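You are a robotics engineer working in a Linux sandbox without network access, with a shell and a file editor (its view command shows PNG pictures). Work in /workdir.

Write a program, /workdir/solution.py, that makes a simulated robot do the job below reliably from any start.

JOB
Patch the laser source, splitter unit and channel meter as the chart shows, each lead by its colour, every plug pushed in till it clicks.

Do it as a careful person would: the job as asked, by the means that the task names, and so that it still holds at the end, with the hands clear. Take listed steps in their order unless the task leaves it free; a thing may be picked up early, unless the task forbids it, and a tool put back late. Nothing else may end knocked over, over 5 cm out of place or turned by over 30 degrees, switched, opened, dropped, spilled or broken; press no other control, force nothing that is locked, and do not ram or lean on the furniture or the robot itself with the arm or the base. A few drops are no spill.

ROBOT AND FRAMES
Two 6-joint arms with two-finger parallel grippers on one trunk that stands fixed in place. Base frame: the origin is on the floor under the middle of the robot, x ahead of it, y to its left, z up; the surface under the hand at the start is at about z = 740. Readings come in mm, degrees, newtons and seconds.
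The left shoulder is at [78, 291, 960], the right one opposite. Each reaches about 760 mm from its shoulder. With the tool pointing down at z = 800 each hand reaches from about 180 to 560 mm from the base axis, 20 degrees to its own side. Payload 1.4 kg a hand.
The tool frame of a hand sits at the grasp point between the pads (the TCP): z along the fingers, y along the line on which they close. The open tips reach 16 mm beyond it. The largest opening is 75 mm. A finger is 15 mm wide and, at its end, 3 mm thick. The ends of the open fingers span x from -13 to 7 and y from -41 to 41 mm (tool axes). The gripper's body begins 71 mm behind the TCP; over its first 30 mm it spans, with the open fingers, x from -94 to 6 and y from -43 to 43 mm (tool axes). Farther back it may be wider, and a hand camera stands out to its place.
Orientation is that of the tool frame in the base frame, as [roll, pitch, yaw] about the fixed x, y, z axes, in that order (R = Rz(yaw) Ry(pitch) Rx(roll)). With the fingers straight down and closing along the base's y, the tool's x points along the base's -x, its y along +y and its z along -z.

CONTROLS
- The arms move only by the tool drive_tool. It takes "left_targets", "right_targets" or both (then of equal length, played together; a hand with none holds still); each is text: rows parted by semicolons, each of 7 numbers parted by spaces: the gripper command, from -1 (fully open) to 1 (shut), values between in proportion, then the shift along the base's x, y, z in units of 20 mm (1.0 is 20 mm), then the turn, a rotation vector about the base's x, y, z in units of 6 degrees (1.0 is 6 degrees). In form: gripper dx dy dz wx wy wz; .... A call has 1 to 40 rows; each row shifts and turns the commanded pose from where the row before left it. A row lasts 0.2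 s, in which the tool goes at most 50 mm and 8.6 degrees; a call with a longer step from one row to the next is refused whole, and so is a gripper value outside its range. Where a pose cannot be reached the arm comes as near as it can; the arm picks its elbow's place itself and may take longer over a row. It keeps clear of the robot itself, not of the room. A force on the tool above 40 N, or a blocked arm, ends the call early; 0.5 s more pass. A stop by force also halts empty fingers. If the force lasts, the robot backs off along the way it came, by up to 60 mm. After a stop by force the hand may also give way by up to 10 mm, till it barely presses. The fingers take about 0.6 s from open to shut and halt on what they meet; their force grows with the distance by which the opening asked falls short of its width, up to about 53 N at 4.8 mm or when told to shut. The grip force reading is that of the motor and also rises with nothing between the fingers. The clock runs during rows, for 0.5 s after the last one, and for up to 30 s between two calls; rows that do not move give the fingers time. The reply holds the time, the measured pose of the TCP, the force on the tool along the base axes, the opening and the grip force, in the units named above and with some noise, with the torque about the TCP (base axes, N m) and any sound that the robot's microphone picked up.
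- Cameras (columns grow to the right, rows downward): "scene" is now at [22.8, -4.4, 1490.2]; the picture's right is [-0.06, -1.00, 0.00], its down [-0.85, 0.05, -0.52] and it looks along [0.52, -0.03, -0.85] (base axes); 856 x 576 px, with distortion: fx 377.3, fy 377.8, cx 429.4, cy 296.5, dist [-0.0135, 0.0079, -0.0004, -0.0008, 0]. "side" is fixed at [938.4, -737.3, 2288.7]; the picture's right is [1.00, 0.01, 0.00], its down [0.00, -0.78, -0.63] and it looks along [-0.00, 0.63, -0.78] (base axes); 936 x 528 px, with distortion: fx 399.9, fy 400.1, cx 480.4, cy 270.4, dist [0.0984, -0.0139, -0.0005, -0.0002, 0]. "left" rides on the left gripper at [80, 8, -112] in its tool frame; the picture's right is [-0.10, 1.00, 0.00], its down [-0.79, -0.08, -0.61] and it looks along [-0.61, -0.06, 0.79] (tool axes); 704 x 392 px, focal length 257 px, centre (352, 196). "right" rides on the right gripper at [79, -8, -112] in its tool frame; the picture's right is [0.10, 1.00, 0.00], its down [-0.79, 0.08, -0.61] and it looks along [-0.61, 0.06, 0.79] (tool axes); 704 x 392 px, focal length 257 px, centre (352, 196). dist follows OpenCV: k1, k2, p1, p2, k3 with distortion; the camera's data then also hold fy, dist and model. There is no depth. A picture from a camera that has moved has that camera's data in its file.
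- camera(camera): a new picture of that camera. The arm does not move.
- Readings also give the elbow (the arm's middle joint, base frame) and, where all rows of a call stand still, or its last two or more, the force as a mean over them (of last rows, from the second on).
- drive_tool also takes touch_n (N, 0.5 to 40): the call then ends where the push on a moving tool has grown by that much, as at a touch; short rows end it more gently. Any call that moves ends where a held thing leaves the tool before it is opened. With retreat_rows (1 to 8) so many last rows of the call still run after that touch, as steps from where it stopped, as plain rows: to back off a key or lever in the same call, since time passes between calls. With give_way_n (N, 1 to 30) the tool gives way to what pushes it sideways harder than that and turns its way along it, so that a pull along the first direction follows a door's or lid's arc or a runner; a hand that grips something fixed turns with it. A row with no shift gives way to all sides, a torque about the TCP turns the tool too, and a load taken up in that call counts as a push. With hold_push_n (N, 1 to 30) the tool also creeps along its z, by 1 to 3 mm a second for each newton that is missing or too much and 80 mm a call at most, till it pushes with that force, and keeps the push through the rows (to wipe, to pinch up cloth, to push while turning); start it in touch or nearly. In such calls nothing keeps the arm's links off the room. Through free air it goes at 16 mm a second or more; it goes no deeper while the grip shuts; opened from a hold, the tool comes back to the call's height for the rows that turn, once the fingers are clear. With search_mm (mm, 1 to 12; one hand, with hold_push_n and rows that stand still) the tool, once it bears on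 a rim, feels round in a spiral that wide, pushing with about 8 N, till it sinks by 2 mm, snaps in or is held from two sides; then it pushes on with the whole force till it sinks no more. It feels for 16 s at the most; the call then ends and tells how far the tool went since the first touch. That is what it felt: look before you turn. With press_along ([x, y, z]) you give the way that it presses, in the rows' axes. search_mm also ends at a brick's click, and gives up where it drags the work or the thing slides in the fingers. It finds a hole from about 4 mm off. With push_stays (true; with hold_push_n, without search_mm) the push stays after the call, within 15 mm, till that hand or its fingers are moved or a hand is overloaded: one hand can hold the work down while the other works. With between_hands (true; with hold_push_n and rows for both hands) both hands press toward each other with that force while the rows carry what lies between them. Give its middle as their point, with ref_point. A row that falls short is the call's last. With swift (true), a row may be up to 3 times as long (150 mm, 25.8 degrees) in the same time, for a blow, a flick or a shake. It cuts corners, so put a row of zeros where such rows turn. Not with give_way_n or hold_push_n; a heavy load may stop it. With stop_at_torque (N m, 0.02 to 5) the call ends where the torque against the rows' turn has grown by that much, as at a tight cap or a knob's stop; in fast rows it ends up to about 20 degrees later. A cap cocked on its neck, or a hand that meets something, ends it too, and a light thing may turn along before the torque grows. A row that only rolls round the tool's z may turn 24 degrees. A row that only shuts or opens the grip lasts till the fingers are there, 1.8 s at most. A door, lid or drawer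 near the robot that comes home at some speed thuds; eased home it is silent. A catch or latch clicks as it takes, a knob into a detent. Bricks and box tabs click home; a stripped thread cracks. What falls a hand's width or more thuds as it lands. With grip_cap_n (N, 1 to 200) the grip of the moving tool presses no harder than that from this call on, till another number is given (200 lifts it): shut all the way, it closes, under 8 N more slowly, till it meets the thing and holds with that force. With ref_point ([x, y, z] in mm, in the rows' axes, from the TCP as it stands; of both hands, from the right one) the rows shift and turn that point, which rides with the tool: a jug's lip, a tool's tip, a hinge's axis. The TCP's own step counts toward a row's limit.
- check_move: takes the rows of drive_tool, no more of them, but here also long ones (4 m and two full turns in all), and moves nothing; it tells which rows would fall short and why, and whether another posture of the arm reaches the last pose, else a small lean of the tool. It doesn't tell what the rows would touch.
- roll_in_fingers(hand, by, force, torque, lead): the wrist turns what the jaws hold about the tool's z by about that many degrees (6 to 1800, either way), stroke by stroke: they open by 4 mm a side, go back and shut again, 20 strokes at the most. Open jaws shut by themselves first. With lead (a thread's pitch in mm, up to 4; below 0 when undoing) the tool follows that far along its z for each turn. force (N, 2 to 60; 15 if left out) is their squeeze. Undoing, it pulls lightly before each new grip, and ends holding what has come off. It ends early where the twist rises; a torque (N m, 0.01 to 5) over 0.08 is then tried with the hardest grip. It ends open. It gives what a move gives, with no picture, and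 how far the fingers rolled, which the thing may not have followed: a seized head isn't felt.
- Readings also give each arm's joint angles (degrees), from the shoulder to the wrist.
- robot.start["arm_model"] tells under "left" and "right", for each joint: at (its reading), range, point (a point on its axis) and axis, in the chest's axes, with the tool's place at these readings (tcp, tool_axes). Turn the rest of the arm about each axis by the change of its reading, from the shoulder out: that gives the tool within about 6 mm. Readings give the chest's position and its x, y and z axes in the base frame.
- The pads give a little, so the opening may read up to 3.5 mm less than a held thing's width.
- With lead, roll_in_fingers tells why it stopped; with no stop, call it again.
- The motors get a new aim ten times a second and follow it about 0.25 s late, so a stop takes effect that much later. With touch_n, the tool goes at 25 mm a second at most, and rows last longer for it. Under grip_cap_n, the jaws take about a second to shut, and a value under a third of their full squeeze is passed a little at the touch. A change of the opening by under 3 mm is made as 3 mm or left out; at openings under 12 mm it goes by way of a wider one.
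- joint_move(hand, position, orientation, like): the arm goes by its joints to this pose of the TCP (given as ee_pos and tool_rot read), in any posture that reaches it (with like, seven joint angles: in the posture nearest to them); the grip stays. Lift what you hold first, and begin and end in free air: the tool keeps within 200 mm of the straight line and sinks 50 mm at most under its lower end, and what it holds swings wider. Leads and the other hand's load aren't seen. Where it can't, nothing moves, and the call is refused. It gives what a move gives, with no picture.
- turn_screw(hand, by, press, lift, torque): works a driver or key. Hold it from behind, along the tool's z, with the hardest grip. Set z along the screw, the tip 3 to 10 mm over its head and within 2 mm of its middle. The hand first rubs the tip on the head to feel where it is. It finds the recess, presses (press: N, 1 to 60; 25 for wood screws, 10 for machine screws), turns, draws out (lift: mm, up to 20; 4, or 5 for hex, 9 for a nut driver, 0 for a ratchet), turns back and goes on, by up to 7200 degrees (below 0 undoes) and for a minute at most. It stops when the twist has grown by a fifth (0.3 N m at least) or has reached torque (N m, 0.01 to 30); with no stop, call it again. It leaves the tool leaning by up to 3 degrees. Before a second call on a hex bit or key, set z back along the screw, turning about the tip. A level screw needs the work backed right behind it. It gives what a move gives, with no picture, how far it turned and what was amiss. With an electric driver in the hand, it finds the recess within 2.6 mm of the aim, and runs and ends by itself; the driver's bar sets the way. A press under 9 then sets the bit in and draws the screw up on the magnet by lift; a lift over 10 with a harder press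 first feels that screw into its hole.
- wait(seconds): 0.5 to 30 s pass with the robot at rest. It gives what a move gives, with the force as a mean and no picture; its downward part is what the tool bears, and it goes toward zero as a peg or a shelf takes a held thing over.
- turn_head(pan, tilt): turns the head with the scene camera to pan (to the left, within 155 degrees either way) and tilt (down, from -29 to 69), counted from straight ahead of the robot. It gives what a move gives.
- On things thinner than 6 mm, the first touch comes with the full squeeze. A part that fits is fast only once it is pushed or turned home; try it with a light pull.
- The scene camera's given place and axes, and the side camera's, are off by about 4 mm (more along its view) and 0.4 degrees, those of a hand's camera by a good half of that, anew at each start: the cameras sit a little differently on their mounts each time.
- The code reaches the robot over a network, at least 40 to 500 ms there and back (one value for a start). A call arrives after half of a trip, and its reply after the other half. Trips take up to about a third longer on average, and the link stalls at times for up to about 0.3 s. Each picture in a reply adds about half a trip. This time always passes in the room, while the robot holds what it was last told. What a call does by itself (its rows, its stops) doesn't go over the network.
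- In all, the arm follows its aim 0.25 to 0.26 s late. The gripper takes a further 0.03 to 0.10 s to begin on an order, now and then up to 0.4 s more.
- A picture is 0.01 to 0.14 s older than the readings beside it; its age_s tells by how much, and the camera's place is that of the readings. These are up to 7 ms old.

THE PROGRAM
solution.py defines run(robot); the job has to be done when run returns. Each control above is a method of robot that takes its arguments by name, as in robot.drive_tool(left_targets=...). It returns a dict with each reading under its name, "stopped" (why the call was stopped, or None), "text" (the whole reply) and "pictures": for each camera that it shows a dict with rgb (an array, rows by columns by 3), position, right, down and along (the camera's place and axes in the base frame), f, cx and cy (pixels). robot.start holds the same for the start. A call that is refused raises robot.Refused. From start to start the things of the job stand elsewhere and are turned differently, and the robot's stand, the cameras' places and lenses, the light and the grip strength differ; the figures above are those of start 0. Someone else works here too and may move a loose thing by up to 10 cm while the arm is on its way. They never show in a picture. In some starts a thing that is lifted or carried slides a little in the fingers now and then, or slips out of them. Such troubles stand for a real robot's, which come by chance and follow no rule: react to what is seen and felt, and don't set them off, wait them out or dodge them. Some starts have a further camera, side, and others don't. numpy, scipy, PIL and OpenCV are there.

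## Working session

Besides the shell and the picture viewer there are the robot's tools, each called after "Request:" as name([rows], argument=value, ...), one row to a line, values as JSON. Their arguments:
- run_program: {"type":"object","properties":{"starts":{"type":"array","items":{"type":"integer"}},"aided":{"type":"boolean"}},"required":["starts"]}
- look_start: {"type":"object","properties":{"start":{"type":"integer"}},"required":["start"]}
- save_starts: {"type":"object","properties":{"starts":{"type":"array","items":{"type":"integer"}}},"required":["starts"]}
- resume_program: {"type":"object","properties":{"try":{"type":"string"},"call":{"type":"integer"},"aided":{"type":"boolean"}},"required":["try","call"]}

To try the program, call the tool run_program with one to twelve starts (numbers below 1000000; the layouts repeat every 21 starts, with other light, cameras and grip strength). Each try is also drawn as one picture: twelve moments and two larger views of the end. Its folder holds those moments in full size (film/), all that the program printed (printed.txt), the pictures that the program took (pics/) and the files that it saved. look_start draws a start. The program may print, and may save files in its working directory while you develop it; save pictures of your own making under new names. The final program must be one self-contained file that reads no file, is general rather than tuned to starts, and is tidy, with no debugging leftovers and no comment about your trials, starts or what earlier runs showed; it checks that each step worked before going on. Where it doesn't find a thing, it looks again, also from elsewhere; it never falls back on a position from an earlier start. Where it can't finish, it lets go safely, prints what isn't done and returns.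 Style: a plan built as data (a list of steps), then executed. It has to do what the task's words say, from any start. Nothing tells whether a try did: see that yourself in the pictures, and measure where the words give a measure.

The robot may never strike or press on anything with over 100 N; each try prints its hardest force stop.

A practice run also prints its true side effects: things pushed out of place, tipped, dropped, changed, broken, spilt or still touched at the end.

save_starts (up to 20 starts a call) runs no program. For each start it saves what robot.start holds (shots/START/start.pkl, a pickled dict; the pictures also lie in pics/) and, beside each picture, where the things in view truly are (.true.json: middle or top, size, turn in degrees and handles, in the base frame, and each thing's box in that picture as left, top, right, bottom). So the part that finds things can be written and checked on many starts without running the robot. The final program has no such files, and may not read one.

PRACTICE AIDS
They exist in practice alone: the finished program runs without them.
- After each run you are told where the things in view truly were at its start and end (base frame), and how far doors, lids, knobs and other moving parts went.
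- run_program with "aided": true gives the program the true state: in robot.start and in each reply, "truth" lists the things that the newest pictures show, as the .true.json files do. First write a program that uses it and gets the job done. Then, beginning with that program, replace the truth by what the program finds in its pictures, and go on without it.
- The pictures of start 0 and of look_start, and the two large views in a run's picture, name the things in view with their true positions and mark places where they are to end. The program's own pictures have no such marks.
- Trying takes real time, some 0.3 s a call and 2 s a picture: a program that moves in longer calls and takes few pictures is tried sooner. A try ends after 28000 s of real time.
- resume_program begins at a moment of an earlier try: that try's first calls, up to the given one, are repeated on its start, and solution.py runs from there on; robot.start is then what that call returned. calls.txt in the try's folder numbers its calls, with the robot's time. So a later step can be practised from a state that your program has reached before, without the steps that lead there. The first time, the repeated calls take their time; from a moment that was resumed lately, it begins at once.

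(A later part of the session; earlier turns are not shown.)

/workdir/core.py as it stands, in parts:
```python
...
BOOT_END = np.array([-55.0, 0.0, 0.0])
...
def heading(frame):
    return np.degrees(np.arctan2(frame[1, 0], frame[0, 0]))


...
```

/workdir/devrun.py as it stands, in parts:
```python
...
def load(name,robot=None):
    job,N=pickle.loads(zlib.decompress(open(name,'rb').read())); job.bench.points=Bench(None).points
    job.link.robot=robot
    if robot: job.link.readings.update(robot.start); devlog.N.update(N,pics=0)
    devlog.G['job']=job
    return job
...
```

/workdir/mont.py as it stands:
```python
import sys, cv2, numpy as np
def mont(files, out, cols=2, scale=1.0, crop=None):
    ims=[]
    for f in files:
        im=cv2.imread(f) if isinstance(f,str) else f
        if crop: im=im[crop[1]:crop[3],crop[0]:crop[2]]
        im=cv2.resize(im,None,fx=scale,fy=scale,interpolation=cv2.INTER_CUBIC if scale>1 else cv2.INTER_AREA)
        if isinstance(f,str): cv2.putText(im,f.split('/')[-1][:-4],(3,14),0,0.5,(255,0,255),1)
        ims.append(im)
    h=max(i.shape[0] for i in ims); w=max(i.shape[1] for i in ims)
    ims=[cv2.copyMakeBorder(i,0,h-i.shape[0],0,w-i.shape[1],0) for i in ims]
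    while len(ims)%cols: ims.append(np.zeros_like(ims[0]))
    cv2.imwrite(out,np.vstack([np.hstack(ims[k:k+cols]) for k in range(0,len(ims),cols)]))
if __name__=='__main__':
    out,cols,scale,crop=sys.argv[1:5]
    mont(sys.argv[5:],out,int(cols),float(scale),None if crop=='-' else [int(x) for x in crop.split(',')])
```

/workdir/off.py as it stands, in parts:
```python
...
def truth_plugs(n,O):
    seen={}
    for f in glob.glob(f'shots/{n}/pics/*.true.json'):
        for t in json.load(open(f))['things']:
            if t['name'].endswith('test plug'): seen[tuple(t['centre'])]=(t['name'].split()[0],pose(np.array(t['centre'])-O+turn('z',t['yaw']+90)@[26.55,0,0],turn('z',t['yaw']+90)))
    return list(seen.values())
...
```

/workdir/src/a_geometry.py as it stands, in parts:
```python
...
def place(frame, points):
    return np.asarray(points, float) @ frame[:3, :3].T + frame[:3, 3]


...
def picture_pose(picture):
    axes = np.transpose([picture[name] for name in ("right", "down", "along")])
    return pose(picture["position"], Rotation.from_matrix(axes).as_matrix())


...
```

```bash
cd /workdir && ls runs | tail -12 && cat devrun.py build.sh final.sh lg3.sh lg2.sh off.py && ls runs/032*7 | head -80
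```

```text
025_start0
026_start0
027_start0
028_start0
028_start1
029_start0
030_start0
030_start4
031_start0
031_start10
032_start10
032_start7
"""practice wrapper: logs, saved states, resume (resume.txt: state file [python statements])"""
import sys,os,zlib,pickle,shutil; sys.path.insert(0,'/workdir')
import core,devlog
from core import *
core.LOG=LOG=devlog.LOG; core.TRUTH=TRUTH=devlog.TRUTH; core.SAVE=devlog.SAVE
devlog.hook(vars(core))
def save(job):
    link=job.link; keep=(link.robot,link.readings,job.bench.points,job.panel.label_patches)
    link.robot=None; link.readings={k:v for k,v in keep[1].items() if k!='pictures'}; job.bench.points=None; job.panel.label_patches={}
    open(f"st_{devlog.N['calls']}.pkl",'wb').write(zlib.compress(pickle.dumps((job,dict(devlog.N)))))
    link.robot,link.readings,job.bench.points,job.panel.label_patches=keep
def load(name,robot=None):
    job,N=pickle.loads(zlib.decompress(open(name,'rb').read())); job.bench.points=Bench(None).points
    job.link.robot=robot
    if robot: job.link.readings.update(robot.start); devlog.N.update(N,pics=0)
    devlog.G['job']=job
    return job
for _n in ('hover','press','put_down','plug_in'):
    def _w(f):
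        def g(self,*a,**k):
            if self.link.robot and not (f.__name__=='press' and a[0] in self.home): save(self)
            return f(self,*a,**k)
        return g
    setattr(Job,_n,_w(getattr(Job,_n)))
def run(robot,state=None,code='job.work()'):
    shutil.copy('/workdir/core.py','core_used.py')
    try:
        if state is None: return core.run(robot)
        job=load('/workdir/runs/'+state,robot); exec(code,dict(globals(),job=job))
    finally: devlog.SAVE(devlog.G['job'])
# sh build.sh            -> practice solution.py ; sh build.sh STATE [code] -> resume wrapper
cd /workdir; cat src/*.py > core.py
python3 - "$@" <<'P'
import sys
a=''.join(','+repr(x) for x in sys.argv[1:])
open('solution.py','w').write(f"import sys; sys.path.insert(0,'/workdir')\nimport devrun\ndef run(robot): devrun.run(robot{a})\n")
P
# self-contained solution.py without the practice hooks
cd /workdir; cat src/*.py | grep -v "^ *LOG(" > solution.py; grep -n "LOG\|TRUTH\|SAVE" solution.py; python3 -c "import ast;ast.parse(open('solution.py').read())"
sh lg2.sh $1 "fetch|TROUBLE|move to|pressed .* False|opening|draw|squared|find_near|\) .*\) .*\)|home|!|stuck|regrip|stopped|tow" | sed -E 's/(-?[0-9]+)\.[0-9]*([] ])/\1\2/g; s/ t9[01] z740-75[01]//' | uniq -f 3
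# very compact log: sh lg2.sh RUN [regex] [width]
grep -v "opening 10\.[1-4]\|stroke .*\] 0 \|was blocked\| cal \|  low \|   near " runs/$1/dev.txt | grep -E "${2:-.}" | cut -c1-${3:-170} | sed 's/Grip(tilt=/G(/; s/ skew=//; s/ lean=//; s/ along=//; s/   */ /g; s/\[ /[/g; s/ \]/]/g'
import pickle,json,glob,os,sys
from core import *
import core
core.LOG=core.TRUTH=lambda *a:None
from mont import mont
np.set_printoptions(precision=2,suppress=True,linewidth=200)
def pic(fn):
    p=json.load(open(fn[:-4]+'.json')); p['rgb']=cv2.imread(fn)[:,:,::-1].copy(); return p
def folder(run): return glob.glob(f'/workdir/runs/{run}*')[0] if not os.path.isdir(run) else run
def files(run): return [f for f in sorted(glob.glob(folder(run)+'/pics/*.png'),key=lambda f:int(os.path.basename(f).split('_')[0])) if not os.path.basename(f).startswith('000')]
def records(run): return pickle.load(open(folder(run)+'/views.pkl','rb'))
def view(run,n,R=None):
    r=(R or records(run))[n-1]; v=View(pic(files(run)[n-1]),r['camera'],r['joints']); v.tool=r['tool']; v.placed=r['placed']; v.rec=r
    if r['white'] is not None: v.tints=tints(v.rgb,r['white'])
    parts=[place(v.tool,p) for p in finger_parts(r['opening'])]
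    v.hidden=cv2.dilate(draw_parts(v,parts,v.grey.shape),np.ones((9,9)))>0
    return v
def truth_plugs(n,O):
    seen={}
    for f in glob.glob(f'shots/{n}/pics/*.true.json'):
        for t in json.load(open(f))['things']:
            if t['name'].endswith('test plug'): seen[tuple(t['centre'])]=(t['name'].split()[0],pose(np.array(t['centre'])-O+turn('z',t['yaw']+90)@[26.55,0,0],turn('z',t['yaw']+90)))
    return list(seen.values())
def show(run,ns,cols=2,scale=1.0,crop=None,out='v/a.png'):
    F=files(run); ims=[]
    for n in ns:
        im=cv2.imread(F[n-1])
        if crop: im=im[crop[1]:crop[3],crop[0]:crop[2]]
        im=cv2.resize(im[::-1,::-1],None,fx=scale,fy=scale,interpolation=cv2.INTER_CUBIC if scale>1 else cv2.INTER_AREA)
        cv2.putText(im,f'p{n}',(3,16),0,0.6,(255,0,255),2); ims.append(im)
    mont(ims,out,cols)
if __name__=='__main__':
    a=sys.argv
    show(a[1],[int(x) for x in a[2].split(',')],int(a[3]) if len(a)>3 else 2,float(a[4]) if len(a)>4 else 1,[int(x) for x in a[5].split(',')] if len(a)>5 else None)
calls.txt
core_used.py
dev.txt
film
film.png
pics
printed.txt
solution.py
st_1002.pkl
st_206.pkl
st_220.pkl
st_236.pkl
st_257.pkl
st_272.pkl
st_281.pkl
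st_293.pkl
st_319.pkl
st_332.pkl
st_364.pkl
st_376.pkl
st_404.pkl
st_416.pkl
st_424.pkl
st_434.pkl
st_45.pkl
st_456.pkl
st_466.pkl
st_485.pkl
st_493.pkl
st_520.pkl
st_528.pkl
st_549.pkl
st_557.pkl
st_58.pkl
st_582.pkl
st_592.pkl
st_607.pkl
st_614.pkl
st_626.pkl
st_659.pkl
st_680.pkl
st_711.pkl
st_723.pkl
st_750.pkl
st_763.pkl
st_83.pkl
st_840.pkl
st_852.pkl
st_860.pkl
st_878.pkl
st_886.pkl
st_903.pkl
st_911.pkl
st_935.pkl
st_943.pkl
st_969.pkl
st_977.pkl
st_98.pkl
st_994.pkl
views.pkl
```

```bash
cd /workdir && sh lg2.sh 032_start7 "." 190 | awk '{print}' | sed -n 1,400p | awk -F'[ c]' '{print}' | grep -n "" | sed -n 95,190p | cut -c1-200
```

```text
95:[531 p132 700] fetch green D [-46.53 -127.49 4.31] -54 right G(35,0,0,-22.5) 0.1 T(443 -30 746 y-144 t90 z740-751)
96:[540 p134 710] touch share 0.78 miss [-5.24 -0.36 0.51] [-41.27 -134.46 2.9] True T(443 -30 746 y-144 t90 z740-751)
97:[548 p135 718] touch share 0.87 miss [-3.35 2.72 0.53] [-39.97 -135.93 2.45] True T(443 -30 746 y-144 t90 z740-751)
98:[549 p135 720] opening 9.0
99:[549 p135 720] move to [-46.33 -138.49 4.9] -53.64 55.0
100:[560 p136 736] fetch green D [-43.13 -127.81 4.22] -52 right G(35,0,0,-22.5) 0.1 T(445 -31 746 y-150 t90 z740-751)
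101:[568 p138 744] touch share 0.68 miss [-4.49 0.19 0.5] [-38.12 -134.08 2.87] True T(445 -31 746 y-150 t90 z740-751)
102:[576 p139 752] touch share 0.83 miss [-4.25 2.68 0.61] [-35.89 -136.73 1.98] True T(445 -31 746 y-150 t90 z740-751)
103:[581 p140 757] touch share 0.84 miss [-1.32 3.28 3.9] [-35.08 -138.02 1.13] True T(445 -31 746 y-150 t90 z740-751)
104:[582 p140 760] opening 8.8
105:[582 p140 760] move to [-45.95 -138.21 4.9] -52.15 0.0
106:[595 p141 778] fetch blue C [-107.83 -180.5 4.91] -86 right G(25,12,0,-22.5) 3.6 T(396 -80 745 y-86 t90 z740-750)
107:[598 p142 785] fetch blue C [-107.51 -182.17 4.64] -86 right G(20,20,0,-41.0) 4.6 T(396 -80 745 y-86 t90 z740-750)
108:[605 p144 793] touch share 0.64 miss [1.75 1.68 0.52] [-107.47 -179.95 3.11] True T(396 -80 745 y-86 t90 z740-750)
109:[606 p144 795] opening 4.9
110:[606 p144 795] draw back
111:[607 p144 797] move to [-83.27 -136.73 4.9] -45.0 0.0
112:[617 p145 808] fetch blue C [-81.05 -140.45 4.87] -47 right G(35,0,0,-22.5) 0.1 T(407 -46 745 y-47 t90 z740-750)
113:[625 p147 817] touch share 0.95 miss [-0.97 1.03 0.67] [-80.85 -140.85 4.48] True T(407 -46 745 y-47 t90 z740-750)
114:[628 p148 820] hold 0.93 [0.22 0.1 -0.28] 10.2 T(404 -48 769 y-47 t90 z763-774)
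115:[636 p149 830] hold 0.76 [0.03 0.52 -3.7] 10.2 T(466 -147 781 y0 t90 z776-786)
116:[652 p155 845] enter 0.2 [0.96 -0.11 -0.06] [3.46 -0.15 -0.03] T(482 -147 782 y0 t90 z777-787)
117:[656 p155 860] stroke 22 [10.63 -1.8 -0.17] 1 T(488 -147 782 y0 t90 z777-787)
118:[657 p155 866] stroke 26 [10.4 -0.79 -0.41] 1 T(488 -147 782 y0 t90 z777-787)
119:[657 p155 866] pressed C True [10.4 -0.79 -0.41] T(488 -147 782 y0 t90 z777-787)
120:[663 p156 878] find_near [] 0.0 0.0
121:[670 p159 890] fetch blue 1 [-172.95 195.66 4.7] 101 left G(30,-12,0,-22.5) 1.3 T(338 243 745 y101 t90 z740-750)
122:[679 p161 900] touch share 0.94 miss [-0.58 0.09 -0.47] [-173.17 195.27 4.34] False T(338 243 745 y101 t90 z740-750)
123:[682 p162 903] hold 0.87 [-0.37 0.73 -0.57] 10.2 T(335 244 771 y88 t90 z766-776)
124:[688 p163 913] hold 0.86 [-0.11 1.02 -1.79] 10.2 T(469 115 783 y0 t91 z778-788)
125:[704 p169 927] enter 0.2 [0.62 0.11 -0.77] [3.29 0.1 -0.8] T(482 113 782 y0 t91 z776-787)
126:[708 p169 942] stroke 22 [10.43 0.75 0.13] 1 T(488 113 782 y0 t90 z777-787)
127:[709 p169 945] stroke 26 [10. 1.22 -0.42] 1 T(488 113 782 y0 t90 z777-787)
128:[709 p169 945] pressed 1 True [10. 1.22 -0.42] T(488 113 782 y0 t90 z777-787)
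129:[713 p170 954] fetch red B [-229.49 -290.77 4.72] -91 left G(40,0,0,-22.5) 0.4 T(280 -188 745 y-91 t90 z740-750)
130:[722 p172 964] touch share 1.0 miss [-0.42 1.2 0.15] [-228.5 -290.32 5.18] False T(280 -188 745 y-91 t90 z740-750)
131:[725 p173 967] hold 0.9 [-0.14 -0.13 -0.3] 10.2 T(279 -185 766 y-90 t90 z761-772)
132:[732 p174 978] hold 0.87 [-0.06 0.09 -1.92] 10.2 T(466 -108 780 y0 t90 z775-785)
133:[744 p178 989] enter 0.2 [0.24 -0.07 0.34] [3.51 -0.08 0.27] T(482 -109 782 y0 t91 z776-787)
134:[747 p178 998] stroke 17 [10.43 0.45 0.94] 1 T(488 -109 782 y0 t91 z776-787)
135:[748 p178 1002] stroke 21 [10.68 0.72 0.57] 1 T(488 -109 782 y0 t91 z776-787)
136:[748 p178 1002] pressed B True [10.68 0.72 0.57] T(488 -109 782 y0 t91 z776-787)
137:[753 p179 1010] fetch red 4 [-220.81 205.11 5.08] 94 left G(25,0,0,-22.5) 0.6 T(286 254 745 y94 t90 z740-750)
138:[762 p181 1019] touch share 1.0 miss [1.5 -0.21 -0.4] [-221.64 203.81 5.58] False T(286 254 745 y94 t90 z740-750)
139:[765 p182 1023] hold 0.92 [-0.2 -0.19 0.41] 10.2 T(283 255 771 y93 t90 z766-776)
140:[772 p183 1036] hold 0.83 [-0.02 -0.03 -0.8] 10.2 T(468 0 779 y0 t90 z774-784)
141:[784 p187 1047] enter 0.2 [-2.72 -0.01 -1.68] [-2.65 -0. -1.72] T(478 -1 780 y0 t89 z774-786)
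142:[789 p188 1052] hold 0.87 [-0.03 -0.01 -1.22] 10.2 T(469 1 781 y0 t90 z776-786)
143:[805 p194 1066] enter 0.2 [-1.69 0.38 -1.58] [-1.68 0.36 -1.67] T(478 -1 780 y0 t89 z775-786)
144:[810 p195 1072] hold 0.84 [-0.02 -0.1 -1.16] 10.2 T(470 2 783 y1 t90 z778-788)
145:[826 p201 1085] enter 0.2 [0.67 -0.03 0.72] [3.67 -0.03 0.71] T(483 -1 782 y0 t90 z777-787)
146:[829 p201 1095] stroke 17 [9.89 0.83 1.26] 1 T(488 -1 782 y0 t90 z777-787)
147:[830 p201 1100] stroke 21 [9.75 0.51 1.15] 1 T(488 -1 782 y0 t90 z777-787)
148:[830 p201 1100] pressed 4 True [9.75 0.51 1.15] T(488 -1 782 y0 t90 z777-787)
149:[834 p202 1105] depth OUT 1.0 [9.11 0.42 0.24] True T(488 235 782 y0 t90 z777-787)
150:[834 p202 1105] depth IN 0.98 [8.92 0.13 0.36] True T(488 151 782 y0 t90 z777-787)
151:[836 p203 1107] depth 1 0.98 [8.52 0.02 0.55] True T(488 113 782 y0 t90 z777-787)
152:[836 p203 1107] depth 2 1.0 [8.34 0.03 0.63] True T(488 75 782 y-180 t90 z777-787)
153:[836 p203 1107] depth 3 1.0 [8.54 0.2 0.56] True T(488 37 782 y0 t90 z777-787)
154:[836 p203 1107] depth 4 1.0 [8.67 0.2 0.37] True T(488 -1 782 y0 t91 z776-787)
155:[840 p204 1116] depth A 0.98 [8.2 -0.2 0.71] True T(488 -71 782 y0 t90 z777-787)
156:[840 p204 1116] depth B 0.96 [7.49 -0.1 1.04] True T(488 -109 782 y0 t91 z776-787)
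157:[840 p204 1116] depth C 1.0 [8.43 -0.12 0.65] True T(488 -147 782 y0 t90 z777-787)
158:[840 p204 1116] depth D 0.0 [8.75 0. 0.] True T(437 -35 746 y-175 t90 z740-751)
159:[840 p204 1116] D(-52,-134)
160:[842 p205 1119] fetch green D [-51.54 -132. 4.17] -54 right G(35,12,0,-22.5) 1.1 T(437 -35 746 y-175 t90 z740-751)
161:[851 p207 1128] touch share 0.88 miss [-0.77 0.53 0.43] [-50.31 -135.18 4.26] True T(437 -35 746 y-175 t90 z740-751)
162:[852 p207 1130] opening 9.0
163:[852 p207 1130] move to [-56.74 -136.17 4.9] -42.54 55.0
164:[863 p208 1146] fetch green D [-48.65 -131.77 4.2] -45 right G(35,0,0,-22.5) 0.1 T(437 -37 746 y-161 t90 z740-751)
165:[870 p210 1154] touch share 0.75 miss [-3.8 0.72 0.5] [-42.97 -138.05 2.73] True T(437 -37 746 y-161 t90 z740-751)
166:[877 p211 1161] touch share 0.83 miss [-2.85 3.66 0.54] [-41.42 -139.75 2.16] True T(437 -37 746 y-161 t90 z740-751)
167:[878 p211 1163] opening 9.0
168:[878 p211 1163] move to [-57.28 -136.74 4.9] -45.04 55.0
169:[889 p212 1179] fetch green D [-57.17 -129.6 4.17] -48 right G(35,0,0,-22.5) 0.1 T(430 -34 746 y-138 t90 z740-751)
170:[897 p214 1187] touch share 0.91 miss [-5.1 -0. 0.41] [-49.14 -139.09 1.36] True T(430 -34 746 y-138 t90 z740-751)
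171:[902 p215 1192] touch share 0.89 miss [-2.12 1.68 3.5] [-48. -140.09 0.69] True T(430 -34 746 y-138 t90 z740-751)
172:[903 p215 1194] opening 8.8
173:[903 p215 1194] move to [-58.04 -137.45 4.9] -48.35 55.0
174:[914 p216 1210] fetch green D [-59.14 -130.28 4.13] -49 right G(35,0,0,-22.5) 0.1 T(428 -34 746 y-149 t90 z740-751)
175:[922 p218 1218] touch share 0.67 miss [-4.75 -1.16 0.47] [-53.32 -137. 2.43] True T(428 -34 746 y-149 t90 z740-751)
176:[927 p219 1223] touch share 0.88 miss [-3.7 1.77 3.33] [-51.57 -138.18 1.82] True T(428 -34 746 y-176 t90 z740-751)
177:[934 p220 1230] touch share 0.91 miss [-0.32 0.09 0.58] [-50.76 -139.31 1.47] True T(428 -34 746 y-176 t90 z740-751)
178:[935 p220 1232] opening 9.0
179:[935 p220 1232] move to [-58.05 -137.46 4.9] -48.39 55.0
180:[946 p221 1249] fetch green D [-56.83 -128.02 4.17] -49 right G(35,0,0,-22.5) 0.1 T(430 -32 746 y-142 t90 z740-751)
181:[953 p223 1256] touch share 0.76 miss [-4.64 2.45 0.53] [-51.74 -135.22 2.62] True T(430 -32 746 y-142 t90 z740-751)
182:[960 p224 1263] touch share 0.88 miss [-3.52 1.97 1.09] [-49.69 -136.53 1.88] True T(430 -32 746 y-142 t90 z740-751)
183:[968 p225 1271] touch share 0.94 miss [-0.88 1.83 0.41] [-48.92 -137.4 1.31] True T(430 -32 746 y-142 t90 z740-751)
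184:[969 p225 1273] opening 9.0
185:[969 p225 1273] move to [-71.33 -153.71 4.9] -49.59 55.0
186:[980 p226 1289] fetch green D [-68.01 -144.91 4.11] -52 right G(35,0,0,-22.5) 0.1 T(420 -48 746 y168 t90 z740-751)
187:[988 p228 1297] touch share 0.86 miss [-5.3 -0.11 0.4] [-61.01 -154.4 1.68] True T(420 -48 746 y168 t90 z740-751)
188:[993 p229 1303] touch share 0.94 miss [-1.47 1.74 1.54] [-59.92 -155.26 1.04] True T(420 -48 746 y168 t90 z740-751)
189:[994 p229 1305] opening 8.9
190:[994 p229 1305] move to [-72.03 -154.27 4.9] -52.46 55.0
```

View /workdir/runs/032_start7/film.png

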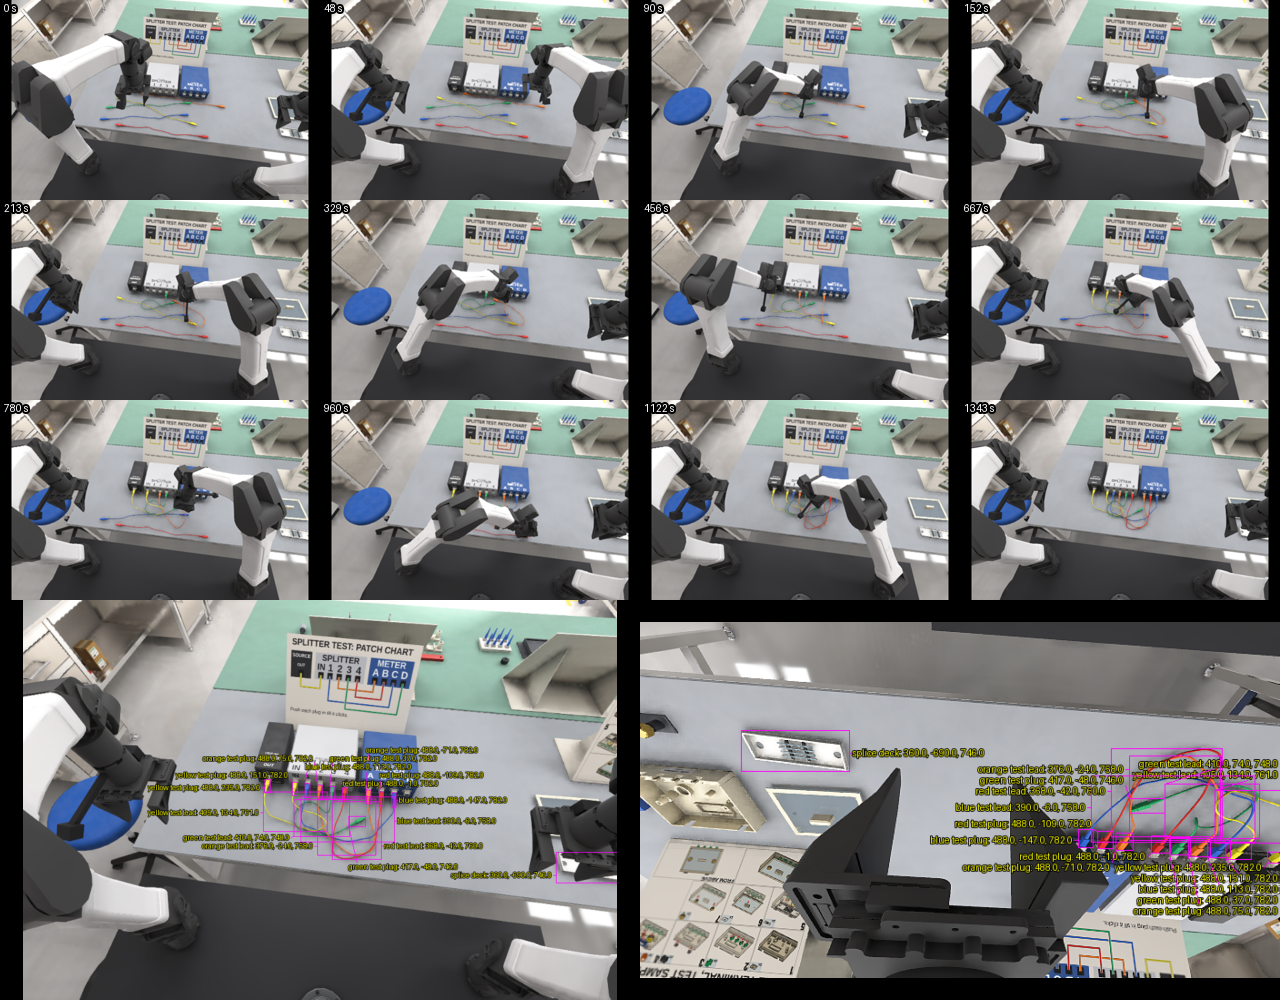

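```bash
cd /workdir && cat devlog.py && python3 -c "
import json
for t in json.load(open('shots/7/pics/000_scene.true.json'))['things']:
    if 'green' in t['name'] or 'port' in t['name']: print(t)
" | head -8; sh lg2.sh 032_start7 "green|opening|move to|tow" 150 | head -50
```

```text
import pickle,numpy as np,time,types
np.set_printoptions(precision=2,suppress=True,linewidth=200)
_f=None; N=dict(calls=0,pics=0,t=0)
def LOG(*a):
    global _f
    _f=_f or open('dev.txt','w')
    print(f"[{N['calls']:4d} p{N['pics']:3d} {N['t']:5.0f}]",*[round(float(x),2) if isinstance(x,(float,np.floating)) else x for x in a],file=_f,flush=True)
V=[]
def hook(g):
    Link,Hand=g['Link'],g['Hand']; call=Link.call; look=Hand.look
    def c(self,control,**a):
        N['calls']+=1; r=call(self,control,**a); N['t']=self.readings.get('time',0); N['pics']+=control=='camera'
        for l in r.get('text','').splitlines():
            if l.startswith('heard') and 'snap' not in l: LOG('   !',l)
        return r
    def l(self,loaded=False):
        v=look(self,loaded); t=self.link.readings.get('truth')
        V.append(dict(n=N['pics'],hand=self.name,camera=v.camera.copy(),tool=v.tool.copy(),placed=v.placed,white=self.white,opening=self.read('opening'),filled=dict(self.panel.filled),truth=t,joints=v.joints))
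        return v
    Link.call=c; Hand.look=l
    if 'Job' in g:
        init=g['Job'].__init__
        def i(self,r): init(self,r); G['job']=self
        g['Job'].__init__=i
def SAVE(job):
    pickle.dump(V,open('views.pkl','wb')); LOG('home',len(job.home),'missing',[p for p in job.chart if p not in job.home],'cpu',time.process_time())
G={}
def TRUTH(colour,p):
    j=G.get('job')
    if j is None: return ''
    t=j.link.readings.get('truth',[]); t=t.get('things',[]) if isinstance(t,dict) else t
    c=(p@[-26.5,0,0,1])[:3]+j.panel_guess
    t=[x for x in t if x['name']==colour+' test plug']
    if not t: return ''
    x=min(t,key=lambda x:np.linalg.norm(x['centre']-c))
    return 'T(%d %d %d y%d t%d z%d-%d)'%(*x['centre'],(x['yaw']+270)%360-180,x['tilt'],*x['foot_top_z'])
{'name': 'green test lead', 'centre': [434.0, 133.0, 742.0], 'corners': [[394.0, 329.0, 745.0], [394.0, 329.0, 745.0], [472.0, -63.0, 745.0], [472.0, -63.0, 745.0]], 'top_z': 745.0, 'box': [300, 296, 491, 309]}
{'name': 'green test plug', 'centre': [389.0, 357.0, 745.0], 'size': [11.0, 10.0, 57.0], 'yaw': 11.0, 'tilt': 90, 'foot_top_z': [740.0, 750.0], 'box': [272, 306, 300, 313]}
{'name': 'green test plug', 'centre': [476.0, -91.0, 745.0], 'size': [11.0, 10.0, 57.0], 'yaw': -171.0, 'tilt': 90, 'foot_top_z': [740.0, 750.0], 'box': [491, 294, 518, 301]}
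[47 p 22 64] fetch green 3 [-122.4 311.11 4.76] 102 left G(35,0,0,-22.5) 0.1 T(389 357 745 y101 t90 z740-750)
[56 p 24 75] tow [-200. 320. 90.] other [-25.18 -190.18 4.99] -> [-54.16 -84.5 5.02]
[58 p 24 79] towed T(451 1 745 y-71 t90 z740-750)
[96 p 33 142] tow [-220. -480. 90.] other [6.84 112.4 4.91] -> [-55.44 -82.73 5.15]
[98 p 33 147] towed T(477 -30 745 y62 t90 z740-750)
[217 p 72 272] opening 8.8
[254 p 80 323] opening 0.0
[272 p 83 353] move to [-71.26 -62.35 4.9] 49.31 -10.0
[406 p115 549] fetch green D [-37.67 -100.66 4.1] -63 left G(20,0,0,-14) 1.9 T(457 3 746 y-107 t90 z740-751)
[416 p117 560] opening 8.9
[416 p117 560] move to [-61.25 -123.73 4.9] -60.93 0.0
[424 p117 569] move to [-61.24 -123.72 4.9] -60.86 0.0
[440 p119 592] fetch green D [-53.34 -115.69 4.29] -61 right G(35,0,0,-22.5) 0.1 T(439 -16 746 y-151 t91 z740-752)
[456 p122 610] opening 8.8
[456 p122 610] move to [-48.32 -139.77 4.9] -61.18 0.0
[469 p123 625] fetch green D [-54.58 -128.87 4.15] -61 right G(35,0,0,-22.5) 0.1 T(438 -30 746 y-176 t90 z740-751)
[485 p126 643] opening 9.0
[485 p126 643] move to [-48.2 -139.7 4.9] -60.74 55.0
[496 p127 659] fetch green D [-42.11 -128.17 4.31] -55 right G(35,0,0,-22.5) 0.1 T(448 -30 746 y-145 t90 z740-751)
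[520 p131 685] opening 9.1
[520 p131 685] move to [-46.86 -138.87 4.9] -55.72 55.0
[531 p132 700] fetch green D [-46.53 -127.49 4.31] -54 right G(35,0,0,-22.5) 0.1 T(443 -30 746 y-144 t90 z740-751)
[549 p135 720] opening 9.0
[549 p135 720] move to [-46.33 -138.49 4.9] -53.64 55.0
[560 p136 736] fetch green D [-43.13 -127.81 4.22] -52 right G(35,0,0,-22.5) 0.1 T(445 -31 746 y-150 t90 z740-751)
[582 p140 760] opening 8.8
[582 p140 760] move to [-45.95 -138.21 4.9] -52.15 0.0
[606 p144 795] opening 4.9
[607 p144 797] move to [-83.27 -136.73 4.9] -45.0 0.0
[842 p205 1119] fetch green D [-51.54 -132. 4.17] -54 right G(35,12,0,-22.5) 1.1 T(437 -35 746 y-175 t90 z740-751)
[852 p207 1130] opening 9.0
[852 p207 1130] move to [-56.74 -136.17 4.9] -42.54 55.0
[863 p208 1146] fetch green D [-48.65 -131.77 4.2] -45 right G(35,0,0,-22.5) 0.1 T(437 -37 746 y-161 t90 z740-751)
[878 p211 1163] opening 9.0
[878 p211 1163] move to [-57.28 -136.74 4.9] -45.04 55.0
[889 p212 1179] fetch green D [-57.17 -129.6 4.17] -48 right G(35,0,0,-22.5) 0.1 T(430 -34 746 y-138 t90 z740-751)
[903 p215 1194] opening 8.8
[903 p215 1194] move to [-58.04 -137.45 4.9] -48.35 55.0
[914 p216 1210] fetch green D [-59.14 -130.28 4.13] -49 right G(35,0,0,-22.5) 0.1 T(428 -34 746 y-149 t90 z740-751)
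[935 p220 1232] opening 9.0
[935 p220 1232] move to [-58.05 -137.46 4.9] -48.39 55.0
[946 p221 1249] fetch green D [-56.83 -128.02 4.17] -49 right G(35,0,0,-22.5) 0.1 T(430 -32 746 y-142 t90 z740-751)
[969 p225 1273] opening 9.0
[969 p225 1273] move to [-71.33 -153.71 4.9] -49.59 55.0
[980 p226 1289] fetch green D [-68.01 -144.91 4.11] -52 right G(35,0,0,-22.5) 0.1 T(420 -48 746 y168 t90 z740-751)
[994 p229 1305] opening 8.9
[994 p229 1305] move to [-72.03 -154.27 4.9] -52.46 55.0
```

```bash
cd /workdir && cat t_lay.py | head -40; python3 t_lay.py 2>&1 | head -60
```

```text
from off import *
for n in range(21):
    P=truth_plugs(n,np.array([0,0,740.]))
    print(n,' | '.join(c[0]+' '+' '.join(f'{p[0,3]:.0f},{p[1,3]:.0f},{heading(p):.0f}' for k,p in sorted(P,key=lambda e:-e[1][1,3]) if k==c) for c in ('green','orange','blue','yellow','red')))
0 g 503,361,81 423,-141,-94 | o 380,353,102 487,-147,-80 | b 321,346,97 381,-157,-90 | y 360,258,89 350,-252,-91 | r 283,152,97 348,-353,-83
1 g 494,219,89 423,-275,-96 | o 428,337,97 493,-167,-86 | b 317,354,99 396,-149,-81 | y 356,336,90 359,-173,-90 | r 313,217,91 324,-294,-89
2 g 483,192,87 460,-318,-93 | o 458,362,90 452,-148,-93 | b 362,296,90 360,-216,-90 | y 382,390,92 401,-120,-88 | r 320,206,91 327,-305,-89
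3 g 407,235,88 387,-273,-92 | o 417,314,88 401,-189,-90 | b 406,143,96 476,-361,-81 | y 361,264,88 345,-247,-92 | r 283,243,93 312,-268,-87
4 g 465,502,86 426,-5,-92 | o 366,419,95 412,-88,-85 | b 423,288,91 450,-220,-87 | y 297,423,84 242,-84,-96 | r 265,251,104 389,-244,-76
5 g 525,380,86 487,-127,-95 | o 497,208,95 496,-302,-92 | b 423,184,67 418,-317,-85 | y 387,364,84 336,-143,-96 | r 289,194,91 300,-317,-89
6 g 445,185,86 412,-323,-94 | o 348,352,100 437,-151,-80 | b 287,281,91 294,-223,-93 | y 299,188,85 264,-316,-94 | r 248,244,88 233,-267,-92
7 g 384,383,101 480,-117,-81 | o 513,187,86 479,-321,-94 | b 306,394,101 399,-105,-82 | y 461,342,79 343,-152,-101 | r 286,296,89 280,-215,-91
8 g 414,411,90 417,-100,-90 | o 445,325,91 453,-186,-90 | b 505,207,80 416,-296,-100 | y 363,338,88 344,-173,-92 | r 336,156,85 292,-351,-95
9 g 363,388,89 358,-123,-91 | o 410,220,85 370,-288,-95 | b 342,296,87 325,-215,-92 | y 289,352,84 235,-154,-96 | r 284,156,97 343,-350,-83
10 g 384,395,112 434,-104,-86 | o 458,301,81 383,-193,-96 | b 439,142,93 490,-365,-84 | y 309,204,82 241,-301,-98 | r 240,174,99 318,-329,-81
11 g 510,385,79 414,-116,-101 | o 510,218,91 522,-293,-89 | b 393,254,87 300,-224,-139 | y 313,375,95 355,-132,-85 | r 281,170,102 391,-327,-81
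12 g 474,442,90 474,-69,-90 | o 467,242,85 427,-266,-95 | b 445,437,84 395,-70,-96 | y 365,469,87 336,-41,-93 | r 292,248,96 347,-259,-84
13 g 498,396,90 499,-115,-90 | o 470,285,92 487,-226,-88 | b 378,286,89 372,-225,-91 | y 388,409,91 397,-102,-89 | r 303,252,92 320,-259,-88
14 g 464,434,77 317,-51,-124 | o 445,209,87 419,-301,-93 | b 335,261,95 378,-247,-85 | y 276,264,90 290,-229,-88 | r 345,411,80 260,-91,-98
15 g 387,296,109 420,-208,-90 | o 494,262,91 502,-249,-89 | b 373,191,92 394,-320,-88 | y 333,340,93 359,-170,-87 | r 410,394,100 493,-108,-81
16 g 434,300,77 403,-208,-93 | o 470,229,92 487,-282,-88 | b 412,433,97 491,-70,-83 | y 374,396,89 366,-115,-91 | r 297,367,91 303,-144,-89
17 g 492,512,80 402,10,-98 | o 527,443,85 480,-64,-95 | b 386,280,99 472,-222,-80 | y 322,509,94 355,1,-86 | r 280,307,97 338,-199,-83
18 g 436,341,89 431,-170,-90 | o 401,252,97 461,-254,-83 | b 332,276,88 331,-234,-90 | y 346,353,85 311,-155,-94 | r 282,194,91 293,-317,-89
19 g 423,480,96 479,-26,-84 | o 461,276,97 519,-230,-83 | b 385,322,85 342,-185,-95 | y 301,429,95 343,-78,-85 | r 325,331,85 278,-176,-95
20 g 402,283,91 410,-228,-89 | o 511,207,93 533,-303,-85 | b 364,252,92 380,-259,-88 | y 316,315,93 342,-195,-87 | r 299,184,93 323,-326,-87
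```

```bash
cd /workdir && python3 - <<'E'
import json,glob
for t in json.load(open('shots/7/pics/000_scene.true.json'))['things']:
    if 'test' not in t['name']: print(t)
E
cat shots/7/pics/000_scene.json; cat t_org.py | head -30
```

```text
{'name': 'splice deck', 'centre': [360.0, -690.0, 746.0], 'size': [164.0, 52.0, 12.0], 'yaw': -93.0, 'tilt': 0, 'foot_top_z': [740.0, 752.0], 'box': [770, 365, 872, 407]}
{"position": [21.7, 8.6, 1489.5], "right": [0.1268, -0.9919, 0.0], "down": [-0.8517, -0.1089, -0.5126], "along": [0.5084, 0.065, -0.8586], "f": 405.0, "cx": 429.4, "cy": 296.5, "fy": 405.5, "dist": [-0.0135, 0.0079, -0.0004, -0.0008, 0], "model": "radial", "age_s": 0.019}from off import *
out={}
for n in range(21):
    s=pickle.load(open(f'shots/{n}/start.pkl','rb')); p=s['pictures']['scene']; im=np.asarray(p['rgb']).astype(np.float32)
    K=np.array([[p['f'],0,p['cx']],[0,p.get('fy',p['f']),p['cy']],[0,0,1]]); dist=np.array(p.get('dist',[0]*5),float)
    C=picture_pose(p)
    xs,ys=np.meshgrid(np.arange(380,850,2.),np.arange(-450,500,2.),indexing='ij'); P=np.dstack([xs,ys,np.full_like(xs,817.5)]).reshape(-1,3)
    L=(P-C[:3,3])@C[:3,:3]; px=cv2.projectPoints(L,np.zeros(3),np.zeros(3),K,dist)[0].reshape(xs.shape+(2,)).astype(np.float32)
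    o=cv2.remap(im,px[...,0],px[...,1],cv2.INTER_LINEAR)
    m=((o[...,2]-o[...,0]>35)).astype(np.uint8); m=cv2.morphologyEx(m,cv2.MORPH_OPEN,np.ones((7,7))); m=cv2.morphologyEx(m,cv2.MORPH_CLOSE,np.ones((15,15)))
    k,lab,st,ce=cv2.connectedComponentsWithStats(m); i=1+np.argmax(st[1:,4]); r=cv2.minAreaRect(np.argwhere(lab==i).astype(np.float32))
    x1=380+2*(st[i,1]+st[i,3]); y0=-450+2*st[i,0]; y1=y0+2*st[i,2]
    out[n]=(x1,y0,y1); print(n,'far x',x1,'y',y0,y1,'ang',round(r[2]%90,1),[round(v) for v in r[1]])
pickle.dump(out,open('org_raw.pkl','wb'))
```

```bash
cd /workdir && cat > t_top.py <<'E'
from off import *
raw=pickle.load(open('org_raw.pkl','rb'))
def origin(n):
    x1,y0,y1=raw[n]; a=raw[0]
    return np.array([505.8+round((x1-a[0])/50)*50, 75.1+round(((y0+y1)-(a[1]+a[2]))/2/50)*50,740])
if __name__=='__main__':
  ims=[]
  for n in range(21):
    O=origin(n)
    P=truth_plugs(n,O)
    print(n,O[:2],np.round([raw[n][0]-raw[0][0],(raw[n][1]+raw[n][2]-raw[0][1]-raw[0][2])/2]),' | '.join(f'{k[0]} n{p[0,3]:.0f} b{place(p,BOOT_END)[0]:.0f} y{p[1,3]:.0f} h{heading(p):.0f}' for k,p in P if place(p,[-22,0,0])[0]>-40))
    s=pickle.load(open(f'shots/{n}/start.pkl','rb')); p=s['pictures']['scene']; im=np.asarray(p['rgb'])[:,:,::-1].copy()
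    K=np.array([[p['f'],0,p['cx']],[0,p.get('fy',p['f']),p['cy']],[0,0,1]]); dist=np.array(p.get('dist',[0]*5),float); C=picture_pose(p)
    xs,ys=np.meshgrid(np.arange(60,-280,-1.5),np.arange(400,-500,-1.5),indexing='ij'); Q=np.dstack([xs,ys,np.full_like(xs,2)]).reshape(-1,3)+O
    L=(Q-C[:3,3])@C[:3,:3]; px=cv2.projectPoints(L,np.zeros(3),np.zeros(3),K,dist)[0].reshape(xs.shape+(2,)).astype(np.float32)
    o=cv2.remap(im,px[...,0],px[...,1],cv2.INTER_CUBIC); cv2.putText(o,str(n),(3,16),0,0.6,(255,0,255),2); ims.append(o)
  mont(ims,'v/a.png',3)
E
python3 t_top.py
```

```text
0 [505.8  75.1] [0. 0.] g n-3 b-11 y286 h81 | o n-19 b-29 y-222 h-80
1 [555.8 175.1] [ 40. 110.] 
2 [655.8 125.1] [142.  54.] 
3 [655.8 125.1] [142.  44.] 
4 [555.8 275.1] [ 56. 215.] 
5 [655.8 125.1] [142.  64.] 
6 [605.8 175.1] [96. 80.] 
7 [655.8 125.1] [154.  56.] 
8 [655.8 125.1] [140.  61.] 
9 [455.8  75.1] [-26. -13.] 
10 [605.8 125.1] [90. 34.] 
11 [655.8 125.1] [152.  55.] 
12 [555.8 225.1] [ 66. 156.] 
13 [655.8 175.1] [142.  81.] 
14 [555.8 225.1] [ 50. 161.] 
15 [655.8 125.1] [132.  61.] 
16 [655.8 175.1] [160. 109.] 
17 [555.8 275.1] [ 70. 210.] o n-28 b-33 y168 h85
18 [505.8 175.1] [  0. 123.] 
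19 [555.8 325.1] [ 32. 227.] o n-37 b-43 y-555 h-83
20 [655.8 125.1] [154.  63.] 
```

View /workdir/v/a.png

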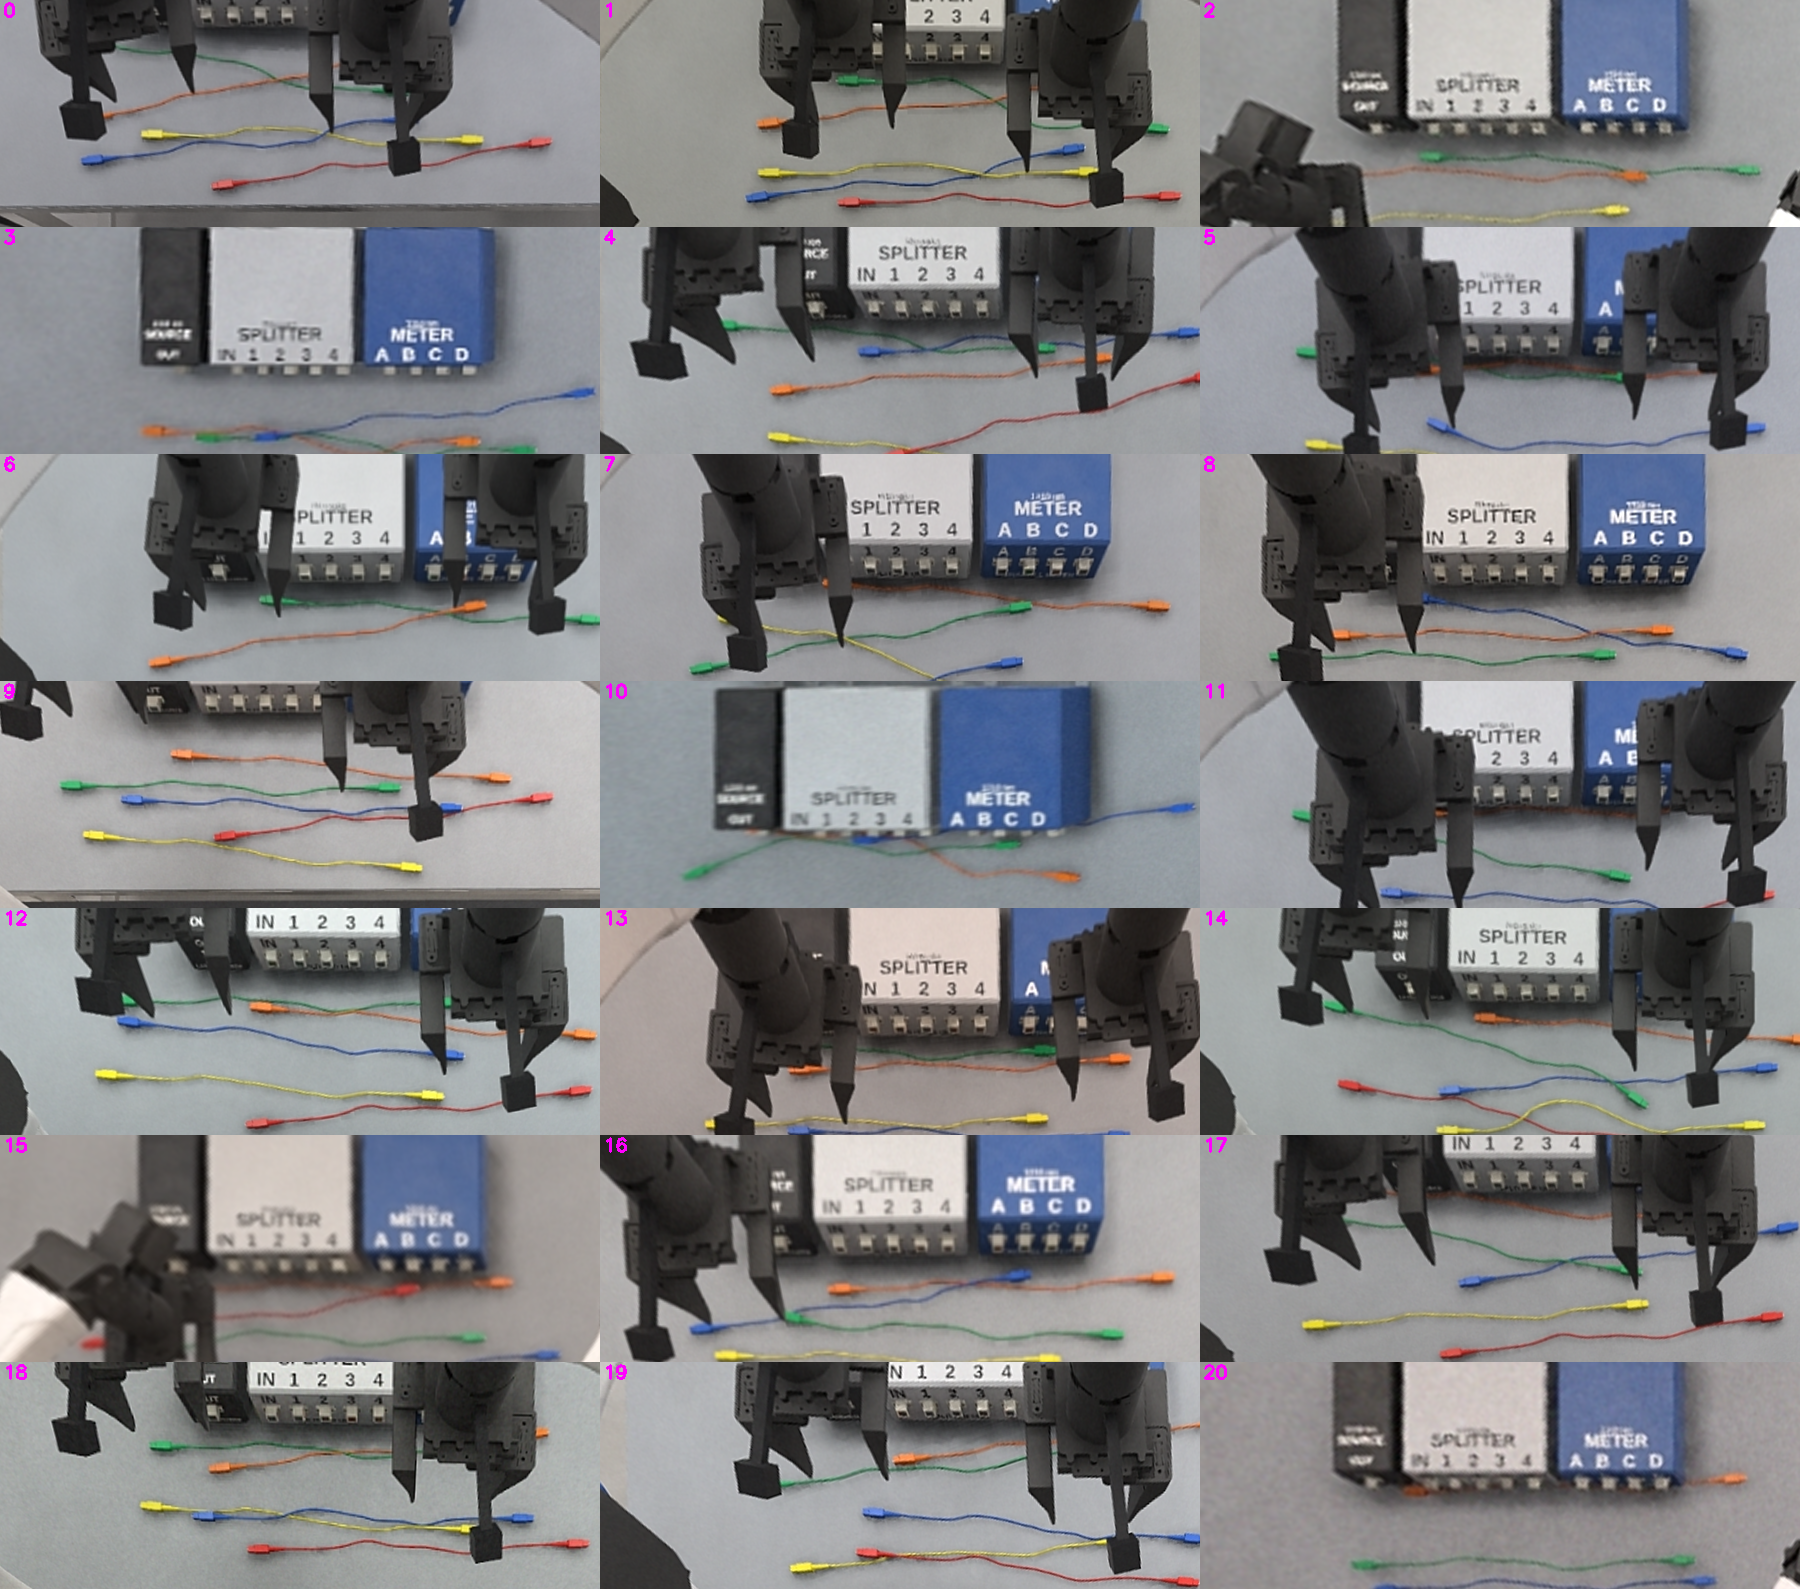

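```bash
cd /workdir && for r in runs/028* runs/029* runs/030* runs/031* runs/032*10; do echo == $r; grep -A7 "opening \(8\.[89]\|9\.[0-2]\)" $r/dev.txt | grep "opening\|enter\|pressed\|move to" | cut -c1-140 | head -14; done; grep -n "" runs/032_start7/calls.txt | sed -n 548,560p | cut -c1-200
```

```text
== runs/028_start0
[ 649 p179   853]   opening 9.0
[ 669 p185   873]   enter 0.0 [11.16 -1.34  7.17] [11.19 -1.34  7.24] T(477 111 792 y-108 t92 z786-799)
[ 685 p190   887]   enter 0.0 [11.17 -1.75  3.53] [11.25 -1.81  3.62] T(477 111 789 y-106 t92 z783-795)
[ 701 p195   900]   enter 0.0 [7.33 0.39 2.97] [7.35 0.37 3.02] T(477 113 787 y-109 t91 z781-794)
== runs/028_start1
== runs/029_start0
== runs/030_start0
[ 432 p122   521]   opening 9.0
[ 448 p125   539]   opening 9.0
[ 471 p129   563]   opening 9.0
[ 488 p132   582]   opening 9.0
[ 503 p135   603]   opening 10.2
== runs/030_start4
== runs/031_start0
== runs/031_start10
== runs/032_start10
[ 272 p 82   376]   opening 9.0
[ 272 p 82   376]   move to [-96.04 -42.     4.9 ] 90.14 0.0
[ 293 p 85   401]   opening 9.0
[ 293 p 85   401]   move to [-96.05 -26.     4.9 ] 90.16 -55.0
[ 296 p 85   406]   move to [-96.07 -10.     4.9 ] 90.24 -55.0
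[ 337 p 92   472]   opening 9.0
[ 337 p 92   472]   move to [-92.91   5.73   4.9 ] 80.11 -55.0
[ 341 p 92   478]   move to [-92.85  21.72   4.9 ] 79.92 -55.0
[ 361 p 96   508]   opening 9.0
[ 361 p 96   508]   move to [-92.38  21.63   4.9 ] 78.4 -55.0
[ 365 p 96   514]   move to [-92.41  21.64   4.9 ] 78.49 -55.0
[ 422 p105   604]   opening 9.0
[ 422 p105   604]   move to [ -74.48 -235.86    4.9 ] -61.74 55.0
[ 426 p105   610]   move to [ -74.47 -235.85    4.9 ] -61.72 55.0
548:548 718.0 s camera
549:549 719.9 s drive_tool
550:550 721.3 s drive_tool
551:551 723.8 s drive_tool
552:552 724.7 s drive_tool
553:553 726.3 s drive_tool
554:554 727.2 s drive_tool
555:555 728.9 s drive_tool
556:556 730.4 s drive_tool
557:557 732.0 s drive_tool
558:558 733.1 s drive_tool
559:559 735.9 s drive_tool
560:560 736.0 s cameragrep: runs/029_start0/dev.txt: No such file or directory
```

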